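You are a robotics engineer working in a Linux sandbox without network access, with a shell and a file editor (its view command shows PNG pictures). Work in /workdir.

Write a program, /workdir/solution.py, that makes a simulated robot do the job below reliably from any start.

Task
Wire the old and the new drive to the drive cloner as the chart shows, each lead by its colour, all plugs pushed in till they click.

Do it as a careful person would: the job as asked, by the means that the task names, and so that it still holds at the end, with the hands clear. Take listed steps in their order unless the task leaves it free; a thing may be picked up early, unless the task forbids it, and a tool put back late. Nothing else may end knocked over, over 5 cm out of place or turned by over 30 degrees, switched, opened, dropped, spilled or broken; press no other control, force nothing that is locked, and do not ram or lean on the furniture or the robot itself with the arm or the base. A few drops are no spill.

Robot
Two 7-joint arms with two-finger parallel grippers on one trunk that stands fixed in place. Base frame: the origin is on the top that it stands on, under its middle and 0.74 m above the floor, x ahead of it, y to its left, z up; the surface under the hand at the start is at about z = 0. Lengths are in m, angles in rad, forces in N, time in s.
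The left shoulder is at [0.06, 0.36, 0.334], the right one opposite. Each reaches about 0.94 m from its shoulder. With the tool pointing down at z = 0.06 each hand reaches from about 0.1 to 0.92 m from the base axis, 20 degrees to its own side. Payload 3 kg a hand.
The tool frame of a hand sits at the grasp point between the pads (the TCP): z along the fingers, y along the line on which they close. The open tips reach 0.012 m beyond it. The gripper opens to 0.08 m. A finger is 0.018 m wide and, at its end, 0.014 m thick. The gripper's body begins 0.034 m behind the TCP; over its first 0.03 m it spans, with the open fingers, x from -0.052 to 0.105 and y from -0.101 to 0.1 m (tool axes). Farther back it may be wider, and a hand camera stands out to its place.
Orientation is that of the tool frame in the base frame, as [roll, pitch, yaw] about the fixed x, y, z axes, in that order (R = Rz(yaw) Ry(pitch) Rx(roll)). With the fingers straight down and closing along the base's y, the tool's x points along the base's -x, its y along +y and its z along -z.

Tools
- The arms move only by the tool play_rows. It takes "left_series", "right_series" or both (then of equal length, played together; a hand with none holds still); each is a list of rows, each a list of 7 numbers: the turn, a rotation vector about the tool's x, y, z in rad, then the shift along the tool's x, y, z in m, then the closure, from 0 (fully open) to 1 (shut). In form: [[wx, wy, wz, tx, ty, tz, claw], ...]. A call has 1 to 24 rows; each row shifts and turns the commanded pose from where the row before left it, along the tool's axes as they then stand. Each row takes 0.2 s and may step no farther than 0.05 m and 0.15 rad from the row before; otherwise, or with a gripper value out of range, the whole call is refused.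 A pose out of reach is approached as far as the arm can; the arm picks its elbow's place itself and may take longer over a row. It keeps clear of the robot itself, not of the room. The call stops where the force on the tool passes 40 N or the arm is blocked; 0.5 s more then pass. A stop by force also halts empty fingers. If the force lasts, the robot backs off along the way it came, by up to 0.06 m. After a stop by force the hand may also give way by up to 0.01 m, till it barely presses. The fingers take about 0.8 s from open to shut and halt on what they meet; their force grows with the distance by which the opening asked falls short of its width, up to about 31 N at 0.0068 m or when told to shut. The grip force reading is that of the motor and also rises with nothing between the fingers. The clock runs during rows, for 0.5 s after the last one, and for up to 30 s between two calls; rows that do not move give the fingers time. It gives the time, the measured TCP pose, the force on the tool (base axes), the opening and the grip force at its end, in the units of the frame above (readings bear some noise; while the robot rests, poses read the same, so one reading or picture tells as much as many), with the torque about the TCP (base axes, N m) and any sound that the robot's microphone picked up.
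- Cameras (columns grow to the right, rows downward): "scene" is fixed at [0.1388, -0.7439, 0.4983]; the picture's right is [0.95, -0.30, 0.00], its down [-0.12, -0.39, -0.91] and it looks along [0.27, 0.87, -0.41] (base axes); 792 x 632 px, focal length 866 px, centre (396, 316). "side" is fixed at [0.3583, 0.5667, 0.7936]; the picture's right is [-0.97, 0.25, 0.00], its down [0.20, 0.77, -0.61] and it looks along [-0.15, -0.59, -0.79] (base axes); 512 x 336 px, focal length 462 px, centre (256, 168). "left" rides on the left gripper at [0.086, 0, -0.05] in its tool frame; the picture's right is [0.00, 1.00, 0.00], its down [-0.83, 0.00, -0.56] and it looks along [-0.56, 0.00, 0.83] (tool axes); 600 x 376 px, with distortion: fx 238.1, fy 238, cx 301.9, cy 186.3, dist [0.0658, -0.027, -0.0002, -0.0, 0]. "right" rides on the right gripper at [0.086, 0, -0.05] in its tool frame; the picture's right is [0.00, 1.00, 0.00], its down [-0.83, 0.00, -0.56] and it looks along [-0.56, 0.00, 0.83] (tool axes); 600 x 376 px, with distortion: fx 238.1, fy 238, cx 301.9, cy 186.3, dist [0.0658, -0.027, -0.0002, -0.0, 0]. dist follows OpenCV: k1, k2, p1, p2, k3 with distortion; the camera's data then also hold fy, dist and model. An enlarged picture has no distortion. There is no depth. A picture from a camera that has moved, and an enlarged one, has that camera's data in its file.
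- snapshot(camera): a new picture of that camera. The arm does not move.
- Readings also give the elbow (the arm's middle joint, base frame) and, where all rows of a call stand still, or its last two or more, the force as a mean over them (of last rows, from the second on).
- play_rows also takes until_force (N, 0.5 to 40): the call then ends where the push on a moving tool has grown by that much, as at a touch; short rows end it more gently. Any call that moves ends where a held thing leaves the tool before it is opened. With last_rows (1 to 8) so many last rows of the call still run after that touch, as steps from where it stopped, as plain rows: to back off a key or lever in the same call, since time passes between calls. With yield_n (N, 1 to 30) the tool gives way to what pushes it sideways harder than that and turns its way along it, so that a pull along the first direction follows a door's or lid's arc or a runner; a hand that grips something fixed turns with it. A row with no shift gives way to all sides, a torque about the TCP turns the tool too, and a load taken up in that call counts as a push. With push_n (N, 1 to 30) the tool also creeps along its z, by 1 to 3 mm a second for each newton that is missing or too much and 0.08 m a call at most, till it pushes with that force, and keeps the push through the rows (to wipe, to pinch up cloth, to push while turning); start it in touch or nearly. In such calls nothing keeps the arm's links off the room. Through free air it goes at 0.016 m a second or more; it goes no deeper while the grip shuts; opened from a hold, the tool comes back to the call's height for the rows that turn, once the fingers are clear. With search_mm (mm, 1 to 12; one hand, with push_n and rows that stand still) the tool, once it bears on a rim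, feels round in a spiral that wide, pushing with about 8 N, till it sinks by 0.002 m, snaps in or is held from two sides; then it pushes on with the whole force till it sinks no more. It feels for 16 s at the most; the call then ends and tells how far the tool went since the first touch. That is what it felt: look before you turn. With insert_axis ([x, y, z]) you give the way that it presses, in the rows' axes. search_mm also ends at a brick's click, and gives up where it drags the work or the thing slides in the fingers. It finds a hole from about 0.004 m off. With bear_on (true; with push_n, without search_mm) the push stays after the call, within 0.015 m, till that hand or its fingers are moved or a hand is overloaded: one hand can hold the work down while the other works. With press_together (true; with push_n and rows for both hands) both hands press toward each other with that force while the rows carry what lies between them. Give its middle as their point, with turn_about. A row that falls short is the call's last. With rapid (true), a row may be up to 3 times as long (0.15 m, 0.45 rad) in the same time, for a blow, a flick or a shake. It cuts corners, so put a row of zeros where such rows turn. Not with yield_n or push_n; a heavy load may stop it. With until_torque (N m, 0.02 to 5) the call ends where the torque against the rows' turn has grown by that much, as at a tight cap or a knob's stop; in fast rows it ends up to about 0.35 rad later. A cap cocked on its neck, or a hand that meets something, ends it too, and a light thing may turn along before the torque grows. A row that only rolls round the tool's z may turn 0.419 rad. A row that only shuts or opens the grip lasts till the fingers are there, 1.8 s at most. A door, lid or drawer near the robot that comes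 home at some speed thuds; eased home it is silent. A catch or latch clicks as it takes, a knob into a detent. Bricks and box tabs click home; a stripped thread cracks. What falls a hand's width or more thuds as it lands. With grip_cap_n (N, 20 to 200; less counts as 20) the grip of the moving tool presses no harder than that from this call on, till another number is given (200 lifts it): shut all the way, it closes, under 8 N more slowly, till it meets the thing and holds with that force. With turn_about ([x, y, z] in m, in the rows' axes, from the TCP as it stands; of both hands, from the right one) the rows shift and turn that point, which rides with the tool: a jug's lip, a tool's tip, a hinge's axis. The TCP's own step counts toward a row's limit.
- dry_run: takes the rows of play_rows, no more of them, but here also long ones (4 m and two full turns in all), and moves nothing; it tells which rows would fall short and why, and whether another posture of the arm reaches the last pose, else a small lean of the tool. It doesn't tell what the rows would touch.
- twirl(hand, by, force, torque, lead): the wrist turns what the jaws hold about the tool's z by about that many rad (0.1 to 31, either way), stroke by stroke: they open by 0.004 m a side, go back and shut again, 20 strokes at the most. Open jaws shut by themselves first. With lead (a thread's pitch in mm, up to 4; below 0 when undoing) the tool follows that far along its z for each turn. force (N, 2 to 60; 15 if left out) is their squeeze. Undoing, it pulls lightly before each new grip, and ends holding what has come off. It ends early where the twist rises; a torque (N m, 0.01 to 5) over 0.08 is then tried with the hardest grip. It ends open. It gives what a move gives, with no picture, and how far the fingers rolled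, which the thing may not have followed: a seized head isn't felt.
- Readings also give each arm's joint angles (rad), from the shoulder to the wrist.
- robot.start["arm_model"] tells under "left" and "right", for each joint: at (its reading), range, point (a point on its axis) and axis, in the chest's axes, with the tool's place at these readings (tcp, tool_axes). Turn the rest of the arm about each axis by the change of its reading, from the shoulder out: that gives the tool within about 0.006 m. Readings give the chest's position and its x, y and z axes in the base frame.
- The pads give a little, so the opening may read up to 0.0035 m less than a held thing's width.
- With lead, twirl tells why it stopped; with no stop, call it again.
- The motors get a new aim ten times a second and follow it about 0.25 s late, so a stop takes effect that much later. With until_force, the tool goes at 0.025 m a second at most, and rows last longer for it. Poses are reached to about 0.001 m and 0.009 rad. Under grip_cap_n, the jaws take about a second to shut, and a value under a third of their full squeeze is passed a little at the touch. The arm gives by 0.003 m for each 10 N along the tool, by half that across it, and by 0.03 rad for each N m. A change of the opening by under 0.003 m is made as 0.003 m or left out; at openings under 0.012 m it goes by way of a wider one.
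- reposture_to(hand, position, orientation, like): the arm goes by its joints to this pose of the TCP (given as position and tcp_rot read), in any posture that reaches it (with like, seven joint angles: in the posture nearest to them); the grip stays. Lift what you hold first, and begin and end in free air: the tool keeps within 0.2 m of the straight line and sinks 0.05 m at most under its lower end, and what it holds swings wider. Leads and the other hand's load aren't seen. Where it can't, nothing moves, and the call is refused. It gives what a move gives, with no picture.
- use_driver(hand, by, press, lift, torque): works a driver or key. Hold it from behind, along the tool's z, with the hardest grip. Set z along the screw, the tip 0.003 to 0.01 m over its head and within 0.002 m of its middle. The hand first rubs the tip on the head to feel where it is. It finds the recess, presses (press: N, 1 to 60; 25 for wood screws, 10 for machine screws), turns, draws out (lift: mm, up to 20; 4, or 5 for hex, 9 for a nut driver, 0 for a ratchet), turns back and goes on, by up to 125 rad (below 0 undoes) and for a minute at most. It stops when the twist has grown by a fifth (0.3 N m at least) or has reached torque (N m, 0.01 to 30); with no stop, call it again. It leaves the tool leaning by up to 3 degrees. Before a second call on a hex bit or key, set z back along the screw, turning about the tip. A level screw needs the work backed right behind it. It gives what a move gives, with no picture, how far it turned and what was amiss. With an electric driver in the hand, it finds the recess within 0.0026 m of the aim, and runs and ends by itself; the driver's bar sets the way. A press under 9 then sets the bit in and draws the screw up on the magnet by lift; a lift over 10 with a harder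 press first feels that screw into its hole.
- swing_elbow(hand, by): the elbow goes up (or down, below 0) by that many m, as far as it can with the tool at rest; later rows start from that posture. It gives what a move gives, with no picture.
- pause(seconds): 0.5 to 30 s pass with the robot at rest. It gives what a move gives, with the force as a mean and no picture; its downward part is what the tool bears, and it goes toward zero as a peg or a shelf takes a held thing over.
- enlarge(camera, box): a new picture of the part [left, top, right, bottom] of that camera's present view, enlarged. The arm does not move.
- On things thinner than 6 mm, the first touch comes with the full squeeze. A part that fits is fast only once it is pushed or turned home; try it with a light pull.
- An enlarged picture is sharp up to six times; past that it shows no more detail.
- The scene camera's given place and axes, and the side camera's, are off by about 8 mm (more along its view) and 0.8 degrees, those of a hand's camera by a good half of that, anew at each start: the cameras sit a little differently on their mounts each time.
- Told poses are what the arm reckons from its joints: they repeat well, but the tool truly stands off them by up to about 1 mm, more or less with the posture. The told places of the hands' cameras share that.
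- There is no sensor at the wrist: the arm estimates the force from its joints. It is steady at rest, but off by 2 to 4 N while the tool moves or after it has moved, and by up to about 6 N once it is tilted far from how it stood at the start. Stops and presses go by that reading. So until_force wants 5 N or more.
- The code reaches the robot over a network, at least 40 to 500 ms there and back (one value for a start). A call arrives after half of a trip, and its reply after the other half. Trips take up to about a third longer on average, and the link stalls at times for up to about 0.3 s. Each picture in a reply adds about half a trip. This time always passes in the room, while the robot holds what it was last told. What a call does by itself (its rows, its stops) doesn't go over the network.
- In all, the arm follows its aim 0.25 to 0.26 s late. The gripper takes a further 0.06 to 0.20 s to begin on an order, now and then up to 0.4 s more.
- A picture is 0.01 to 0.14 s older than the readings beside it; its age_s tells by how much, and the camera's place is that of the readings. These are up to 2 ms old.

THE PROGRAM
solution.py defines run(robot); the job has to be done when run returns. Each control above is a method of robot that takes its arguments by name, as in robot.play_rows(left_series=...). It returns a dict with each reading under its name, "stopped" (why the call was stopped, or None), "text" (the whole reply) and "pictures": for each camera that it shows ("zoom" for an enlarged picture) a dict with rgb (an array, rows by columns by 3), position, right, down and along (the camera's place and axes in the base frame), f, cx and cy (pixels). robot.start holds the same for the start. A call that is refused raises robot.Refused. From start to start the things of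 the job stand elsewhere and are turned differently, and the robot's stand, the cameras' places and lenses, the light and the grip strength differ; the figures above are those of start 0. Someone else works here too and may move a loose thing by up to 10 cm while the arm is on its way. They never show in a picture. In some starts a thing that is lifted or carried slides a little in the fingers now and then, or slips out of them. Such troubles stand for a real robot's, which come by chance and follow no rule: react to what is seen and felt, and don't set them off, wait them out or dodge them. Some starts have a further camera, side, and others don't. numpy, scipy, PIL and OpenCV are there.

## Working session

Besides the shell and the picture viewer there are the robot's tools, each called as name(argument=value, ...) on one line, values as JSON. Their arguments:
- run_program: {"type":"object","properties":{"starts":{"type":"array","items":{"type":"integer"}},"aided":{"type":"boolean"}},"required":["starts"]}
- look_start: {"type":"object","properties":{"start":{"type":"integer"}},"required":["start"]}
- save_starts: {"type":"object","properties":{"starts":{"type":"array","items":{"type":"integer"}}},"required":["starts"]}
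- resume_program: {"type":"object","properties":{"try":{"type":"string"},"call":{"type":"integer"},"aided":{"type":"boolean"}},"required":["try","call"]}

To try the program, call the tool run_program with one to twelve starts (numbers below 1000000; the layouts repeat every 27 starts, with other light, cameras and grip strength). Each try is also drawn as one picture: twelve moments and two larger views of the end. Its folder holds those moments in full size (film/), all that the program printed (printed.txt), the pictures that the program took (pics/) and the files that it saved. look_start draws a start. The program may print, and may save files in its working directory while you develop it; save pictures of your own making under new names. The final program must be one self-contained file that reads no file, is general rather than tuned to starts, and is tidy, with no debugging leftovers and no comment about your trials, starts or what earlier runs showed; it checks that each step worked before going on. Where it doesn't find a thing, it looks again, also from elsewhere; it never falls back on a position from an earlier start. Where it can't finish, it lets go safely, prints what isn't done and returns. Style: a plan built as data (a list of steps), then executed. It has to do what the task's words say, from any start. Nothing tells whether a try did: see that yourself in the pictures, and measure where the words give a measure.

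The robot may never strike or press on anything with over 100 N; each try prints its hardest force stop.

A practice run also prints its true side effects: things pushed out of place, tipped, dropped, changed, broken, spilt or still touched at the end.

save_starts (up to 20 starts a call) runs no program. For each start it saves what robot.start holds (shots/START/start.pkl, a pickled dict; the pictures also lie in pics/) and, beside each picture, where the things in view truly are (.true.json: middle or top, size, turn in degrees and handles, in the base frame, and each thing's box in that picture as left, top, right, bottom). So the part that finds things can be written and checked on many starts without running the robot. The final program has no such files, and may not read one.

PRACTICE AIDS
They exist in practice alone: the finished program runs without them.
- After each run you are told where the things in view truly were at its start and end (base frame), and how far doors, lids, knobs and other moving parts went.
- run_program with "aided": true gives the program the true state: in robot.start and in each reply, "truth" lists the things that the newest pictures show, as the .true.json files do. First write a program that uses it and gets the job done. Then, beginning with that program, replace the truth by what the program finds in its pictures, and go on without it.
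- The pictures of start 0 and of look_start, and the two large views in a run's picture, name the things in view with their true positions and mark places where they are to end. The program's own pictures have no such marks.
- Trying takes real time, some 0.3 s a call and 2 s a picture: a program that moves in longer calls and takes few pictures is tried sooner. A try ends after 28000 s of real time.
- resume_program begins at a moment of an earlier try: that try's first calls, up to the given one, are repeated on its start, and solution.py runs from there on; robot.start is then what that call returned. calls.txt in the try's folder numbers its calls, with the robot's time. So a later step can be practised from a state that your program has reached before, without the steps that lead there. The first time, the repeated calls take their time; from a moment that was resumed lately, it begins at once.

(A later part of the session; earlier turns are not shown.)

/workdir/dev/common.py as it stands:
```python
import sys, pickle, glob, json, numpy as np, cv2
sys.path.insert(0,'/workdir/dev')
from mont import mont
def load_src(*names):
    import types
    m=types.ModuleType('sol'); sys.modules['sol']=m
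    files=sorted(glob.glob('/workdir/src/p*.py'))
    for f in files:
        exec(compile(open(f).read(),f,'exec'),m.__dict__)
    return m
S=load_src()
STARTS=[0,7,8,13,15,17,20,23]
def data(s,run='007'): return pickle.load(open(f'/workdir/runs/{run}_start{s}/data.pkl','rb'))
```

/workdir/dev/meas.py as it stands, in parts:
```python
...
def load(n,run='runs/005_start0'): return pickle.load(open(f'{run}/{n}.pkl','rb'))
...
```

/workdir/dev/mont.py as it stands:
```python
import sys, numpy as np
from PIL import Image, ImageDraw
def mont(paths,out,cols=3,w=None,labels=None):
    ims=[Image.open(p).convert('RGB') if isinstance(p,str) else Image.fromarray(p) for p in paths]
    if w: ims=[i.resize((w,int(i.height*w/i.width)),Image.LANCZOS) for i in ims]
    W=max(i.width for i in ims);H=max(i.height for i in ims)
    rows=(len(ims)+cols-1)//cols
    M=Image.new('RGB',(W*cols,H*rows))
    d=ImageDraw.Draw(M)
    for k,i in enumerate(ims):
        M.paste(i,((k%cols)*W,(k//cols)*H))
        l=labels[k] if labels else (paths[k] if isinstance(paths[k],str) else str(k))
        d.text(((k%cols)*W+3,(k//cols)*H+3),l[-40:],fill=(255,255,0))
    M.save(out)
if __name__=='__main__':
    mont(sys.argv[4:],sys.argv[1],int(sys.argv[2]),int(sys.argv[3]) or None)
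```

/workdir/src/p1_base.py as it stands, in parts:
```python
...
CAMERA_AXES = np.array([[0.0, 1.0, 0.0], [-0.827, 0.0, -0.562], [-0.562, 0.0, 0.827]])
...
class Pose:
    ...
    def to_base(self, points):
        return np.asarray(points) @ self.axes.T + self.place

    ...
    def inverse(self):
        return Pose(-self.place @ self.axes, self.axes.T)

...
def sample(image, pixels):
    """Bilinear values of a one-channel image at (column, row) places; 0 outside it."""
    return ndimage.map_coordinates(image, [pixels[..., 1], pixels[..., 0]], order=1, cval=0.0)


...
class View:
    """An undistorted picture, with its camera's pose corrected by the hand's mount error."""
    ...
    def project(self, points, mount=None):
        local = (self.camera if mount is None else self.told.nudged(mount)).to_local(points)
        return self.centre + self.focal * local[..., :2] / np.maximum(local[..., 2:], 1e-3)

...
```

View /workdir/dev/m1.png

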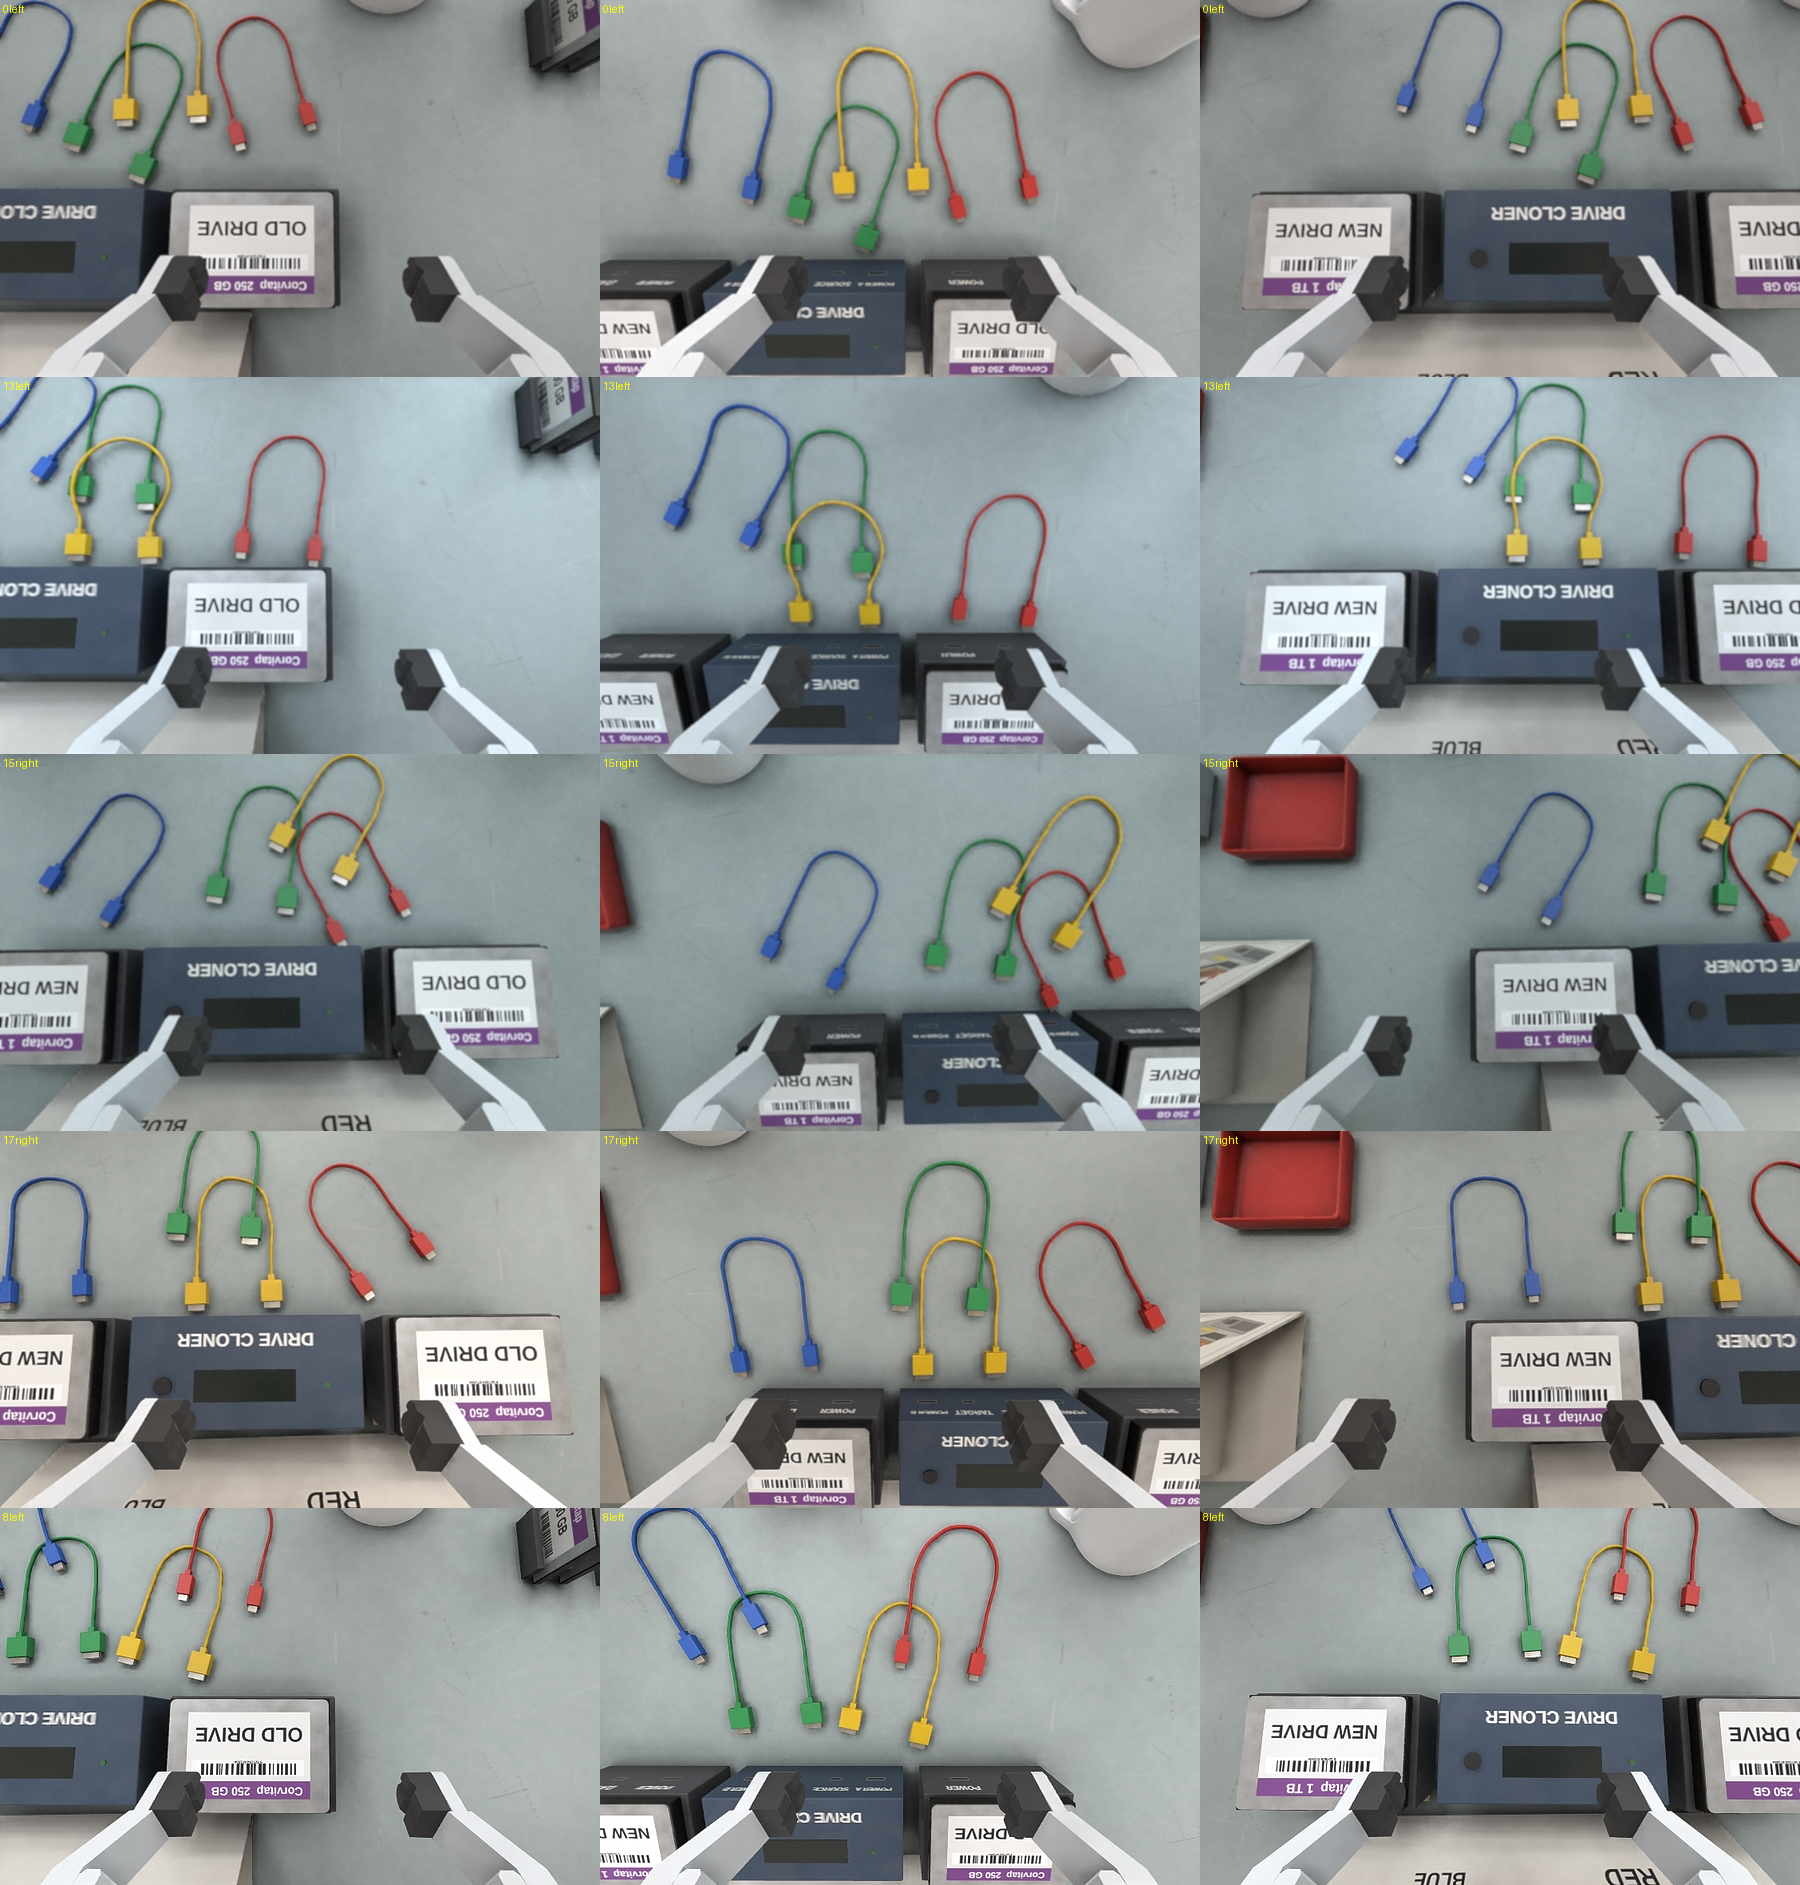

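```bash
cd /workdir && ls runs/006_start0/*.pkl runs/005_start0/*.pkl | tr '\n' ' ' && cat > dev/t5.py <<'EOF'
from common import *
ims=[];lab=[]
for k in range(4):
  for n in ('grip','pre','in','out'):
    try: d=pickle.load(open(f'/workdir/runs/006_start0/{n}{k}.pkl','rb'))
    except FileNotFoundError: continue
    ims.append(d['pictures']['zoom']['rgb']); lab.append(f'{n}{k}')
mont(ims,'dev/m1.png',4,500,lab)
EOF
python dev/t5.py
```

```text
runs/005_start0/blue0.pkl runs/005_start0/blue1.pkl runs/005_start0/blue2.pkl runs/005_start0/blue3.pkl runs/005_start0/blue4.pkl runs/005_start0/f0.pkl runs/005_start0/f1.pkl runs/005_start0/green0.pkl runs/005_start0/green1.pkl runs/005_start0/green2.pkl runs/005_start0/green3.pkl runs/005_start0/green4.pkl runs/005_start0/port0.pkl runs/005_start0/port1.pkl runs/005_start0/port10.pkl runs/005_start0/port2.pkl runs/005_start0/port3.pkl runs/005_start0/port4.pkl runs/005_start0/port5.pkl runs/005_start0/port6.pkl runs/005_start0/port7.pkl runs/005_start0/port8.pkl runs/005_start0/port9.pkl runs/005_start0/row11.pkl runs/005_start0/row12.pkl runs/005_start0/row13.pkl runs/005_start0/row14.pkl runs/006_start0/grip0.pkl runs/006_start0/grip1.pkl runs/006_start0/grip2.pkl runs/006_start0/grip3.pkl runs/006_start0/in0.pkl runs/006_start0/in1.pkl runs/006_start0/in2.pkl runs/006_start0/in3.pkl runs/006_start0/out0.pkl runs/006_start0/out1.pkl runs/006_start0/out2.pkl runs/006_start0/out3.pkl runs/006_start0/pre0.pkl runs/006_start0/pre1.pkl runs/006_start0/pre2.pkl runs/006_start0/pre3.pkl 
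```

View /workdir/dev/m1.png

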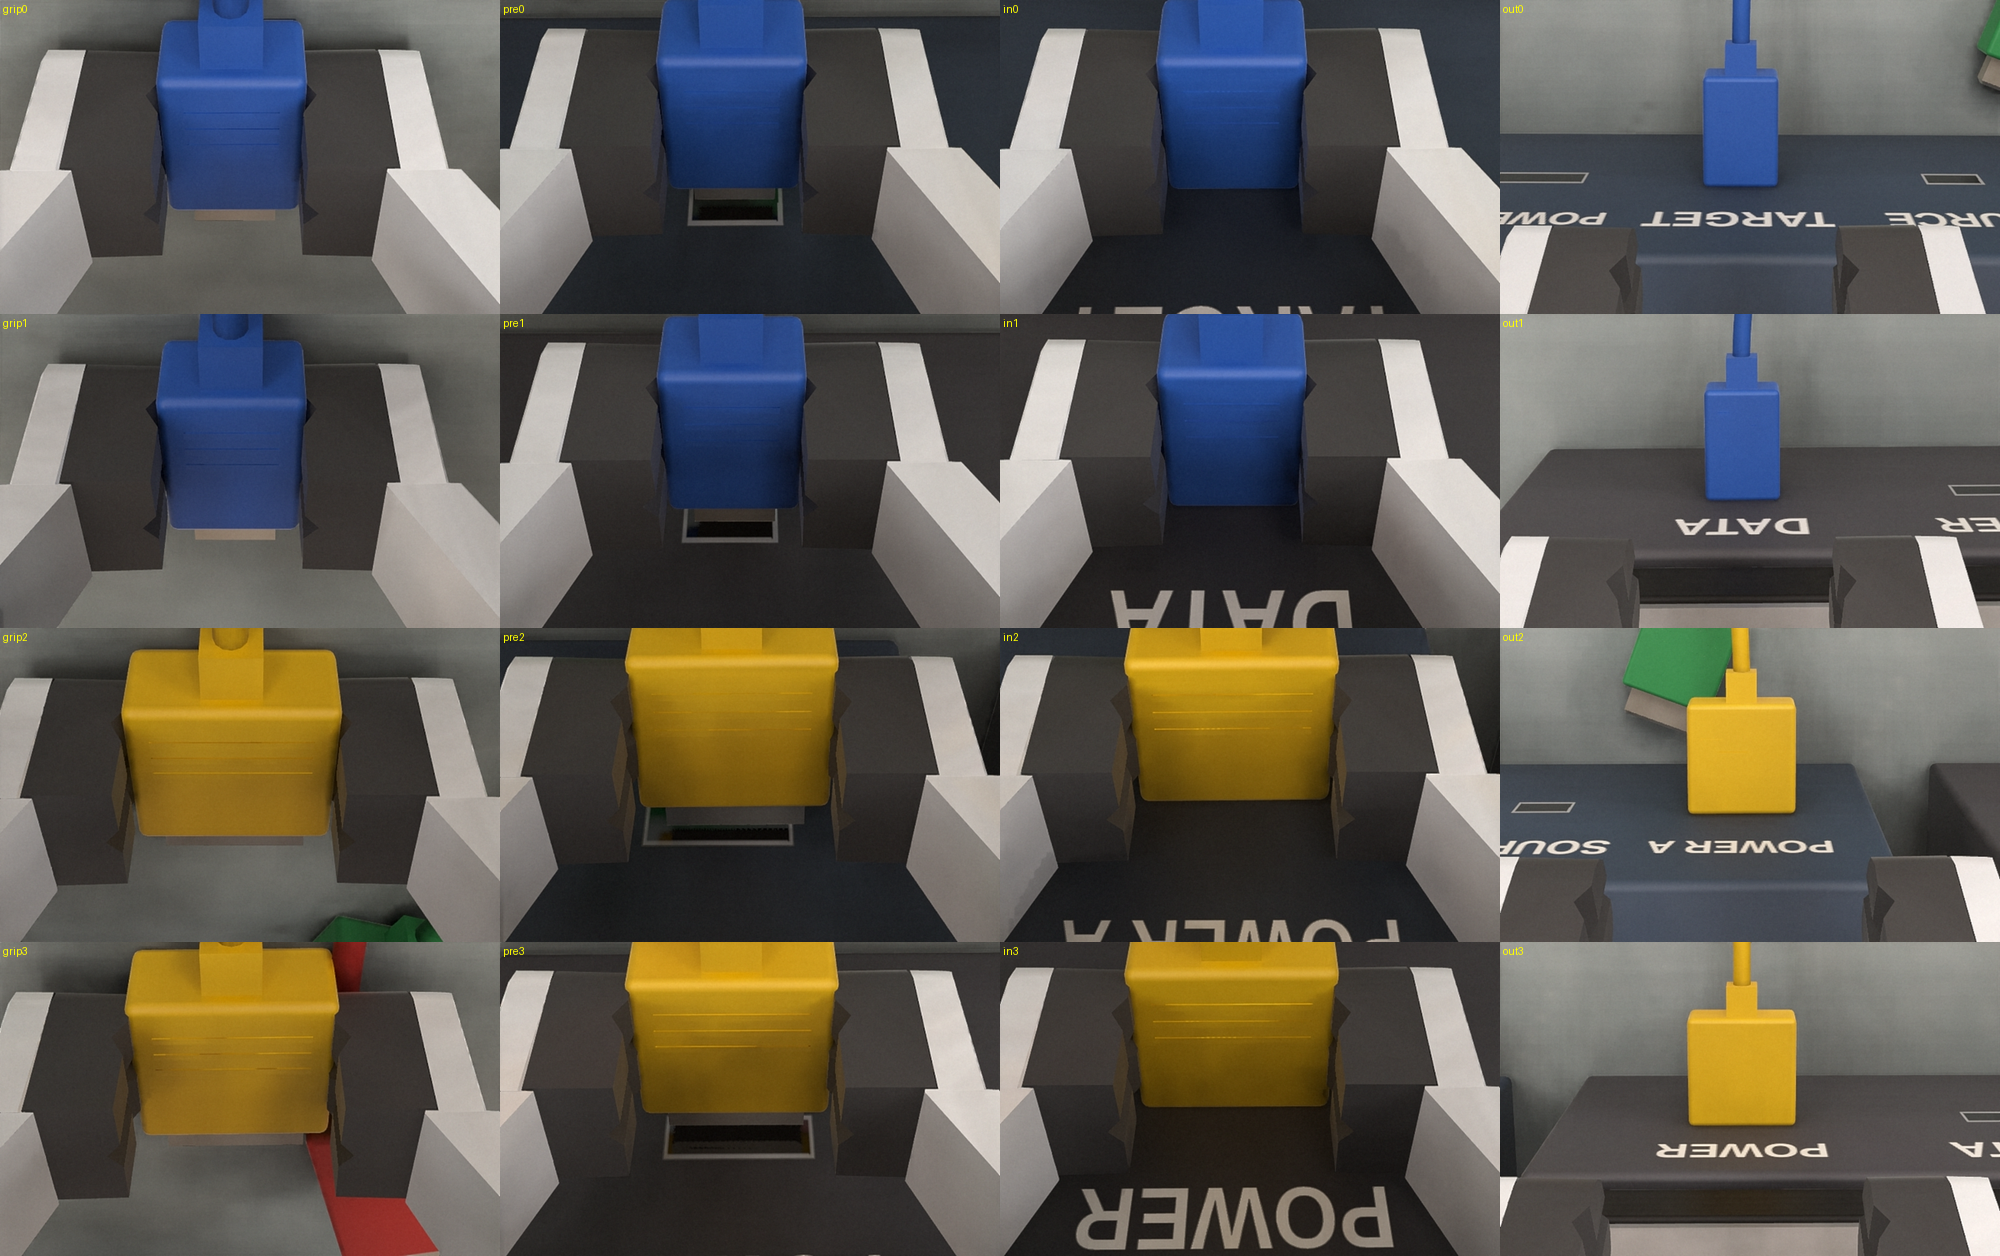

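```bash
cd /workdir && cat > dev/t7.py <<'EOF'
from common import *
np.set_printoptions(suppress=True,linewidth=220,precision=2)
cal=pickle.load(open('dev/cal7.pkl','rb'))
for (s,side),(mount,ports) in cal.items():
    d=data(s); out=[]
    for p in [d[side+'top'],d[side+'chart']]+d[side+'survey']+[d[side+'pads'][0]]:
        v=S.View(p,mount)
        tool=v.told@S.Pose(S.CAMERA_PLACE,S.CAMERA_AXES.T).inverse()
        pts=np.array([[0.00875,sg*(0.04+0.012),z] for sg in(-1,1) for z in np.linspace(-0.002,0.005,5)])
        px=v.project(tool.to_base(pts))
        c=np.median(np.array([S.sample(v.rgb[...,k].astype(float),px) for k in range(3)]),axis=1)
        out.append('%d:%.2f/%.2f'%(c[1],c[0]/c[1],c[2]/c[1]))
    v=S.View(d[side+'survey'][1],mount); t=np.median(v.rgb[:200].reshape(-1,3),axis=0)
    print(s,side,*out,' table %.2f/%.2f'%(t[0]/t[1],t[2]/t[1]))
EOF
python dev/t7.py; python - <<'EOF'
import pickle
s=pickle.load(open('/workdir/shots/0/start.pkl','rb'))
for side in ('left','right'): print([j['range'] for j in s['arm_model'][side]['joints']] if 'joints' in s['arm_model'][side] else s['arm_model'][side])
EOF
```

```text
0 left 196:1.00/1.00 175:1.00/1.00 216:1.00/1.01 230:1.01/1.00 224:1.00/1.01 195:1.01/1.00  table 0.97/0.98
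0 right 184:1.04/0.98 163:1.04/0.98 197:1.03/0.99 192:1.04/0.98 186:1.04/0.98 173:1.04/0.98  table 1.01/0.95
7 left 197:1.02/1.03 178:1.00/1.02 206:1.01/1.02 219:1.01/1.02 215:1.01/1.03 205:1.01/1.03  table 0.97/1.00
7 right 180:0.97/1.04 157:0.97/1.03 212:0.97/1.04 198:0.97/1.04 206:0.97/1.04 204:0.97/1.04  table 0.94/1.01
8 left 222:1.00/1.01 193:0.99/1.01 239:0.99/1.01 236:1.00/1.01 247:0.99/1.01 214:0.99/1.01  table 0.96/0.98
8 right 213:1.03/0.98 190:1.03/0.98 226:1.03/0.98 218:1.03/0.98 220:1.03/0.98 226:1.03/0.98  table 1.00/0.96
13 left 213:0.95/1.04 227:0.94/1.04 240:0.94/1.04 220:0.94/1.04 242:0.94/1.04 231:0.95/1.04  table 0.90/1.03
13 right 195:0.94/1.05 182:0.93/1.07 233:0.93/1.06 203:0.93/1.07 210:0.93/1.07 200:0.93/1.06  table 0.90/1.05
15 left 174:1.01/0.97 157:1.00/0.98 165:1.00/0.99 177:1.01/0.99 188:0.99/1.00 167:1.01/0.98  table 0.97/0.98
15 right 214:0.95/1.02 176:0.95/1.01 224:0.94/1.03 208:0.95/1.02 202:0.95/1.03 189:0.95/1.02  table 0.91/1.01
17 right 217:1.02/0.99 208:1.02/0.98 246:1.00/1.00 217:1.01/0.99 212:1.01/0.99 195:1.02/0.99  table 0.98/0.96
20 left 206:1.03/0.94 187:1.02/0.94 240:1.02/0.94 203:1.02/0.94 228:1.02/0.95 188:1.03/0.94  table 0.99/0.92
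20 right 194:1.00/0.95 183:0.99/0.95 212:0.99/0.96 217:0.99/0.96 199:1.00/0.96 199:1.00/0.95  table 0.96/0.93
{'at': [0.25604, -0.08849, 0.12671, 2.29284, 0.01414, 0.93637, 0.3735], 'range': [[-2.86234, 2.86234], [-1.72788, 1.72788], [-2.86234, 2.86234], [0.10472, 3.03687], [-2.86234, 2.86234], [-0.57596, 3.12414], [-3.64774, 2.07694]], 'point': [[0.06, 0.36, 0.0], [0.06, 0.36, 0.0], [0.033, 0.3671, 0.3148], [0.1092, 0.3363, 0.322], [0.4422, 0.2044, 0.1609], [0.4422, 0.2044, 0.1609], [0.5242, 0.1722, 0.0539]], 'axis': [[0.0, 0.0, -1.0], [0.2533, 0.9674, 0.0], [0.0855, -0.0224, -0.9961], [0.373, 0.9278, 0.0112], [-0.7498, 0.2943, 0.5926], [0.3652, 0.9309, -0.0002], [-0.0001, 0.0003, 1.0]], 'slides': [False, False, False, False, False, False, False], 'tcp': [0.5242, 0.1722, -0.0461], 'tool_axes': [[-1.0, 0.0003, -0.0001], [0.0003, 1.0, -0.0003], [0.0001, -0.0003, -1.0]]}
{'at': [0.26215, -0.20839, 0.11659, 2.34241, 0.0281, 1.00601, 0.36041], 'range': [[-2.86234, 2.86234], [-1.72788, 1.72788], [-2.86234, 2.86234], [0.10472, 3.03687], [-2.86234, 2.86234], [-0.57596, 3.12414], [-3.64774, 2.07694]], 'point': [[0.06, -0.36, 0.0], [0.06, -0.36, 0.0], [-0.0031, -0.3769, 0.3092], [0.0718, -0.3469, 0.3262], [0.4158, -0.2145, 0.1904], [0.4158, -0.2145, 0.1904], [0.4981, -0.1834, 0.0834]], 'axis': [[0.0, 0.0, 1.0], [-0.2592, 0.9658, 0.0], [-0.1998, -0.0536, 0.9784], [-0.3673, 0.9298, -0.0241], [0.7904, 0.2984, -0.535], [-0.3534, 0.9355, -0.0003], [0.0003, -0.0002, -1.0]], 'slides': [False, False, False, False, False, False, False], 'tcp': [0.4982, -0.1835, -0.0166], 'tool_axes': [[-1.0, -0.0008, -0.0003], [-0.0008, 1.0, -0.0002], [0.0003, -0.0002, -1.0]]}
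```

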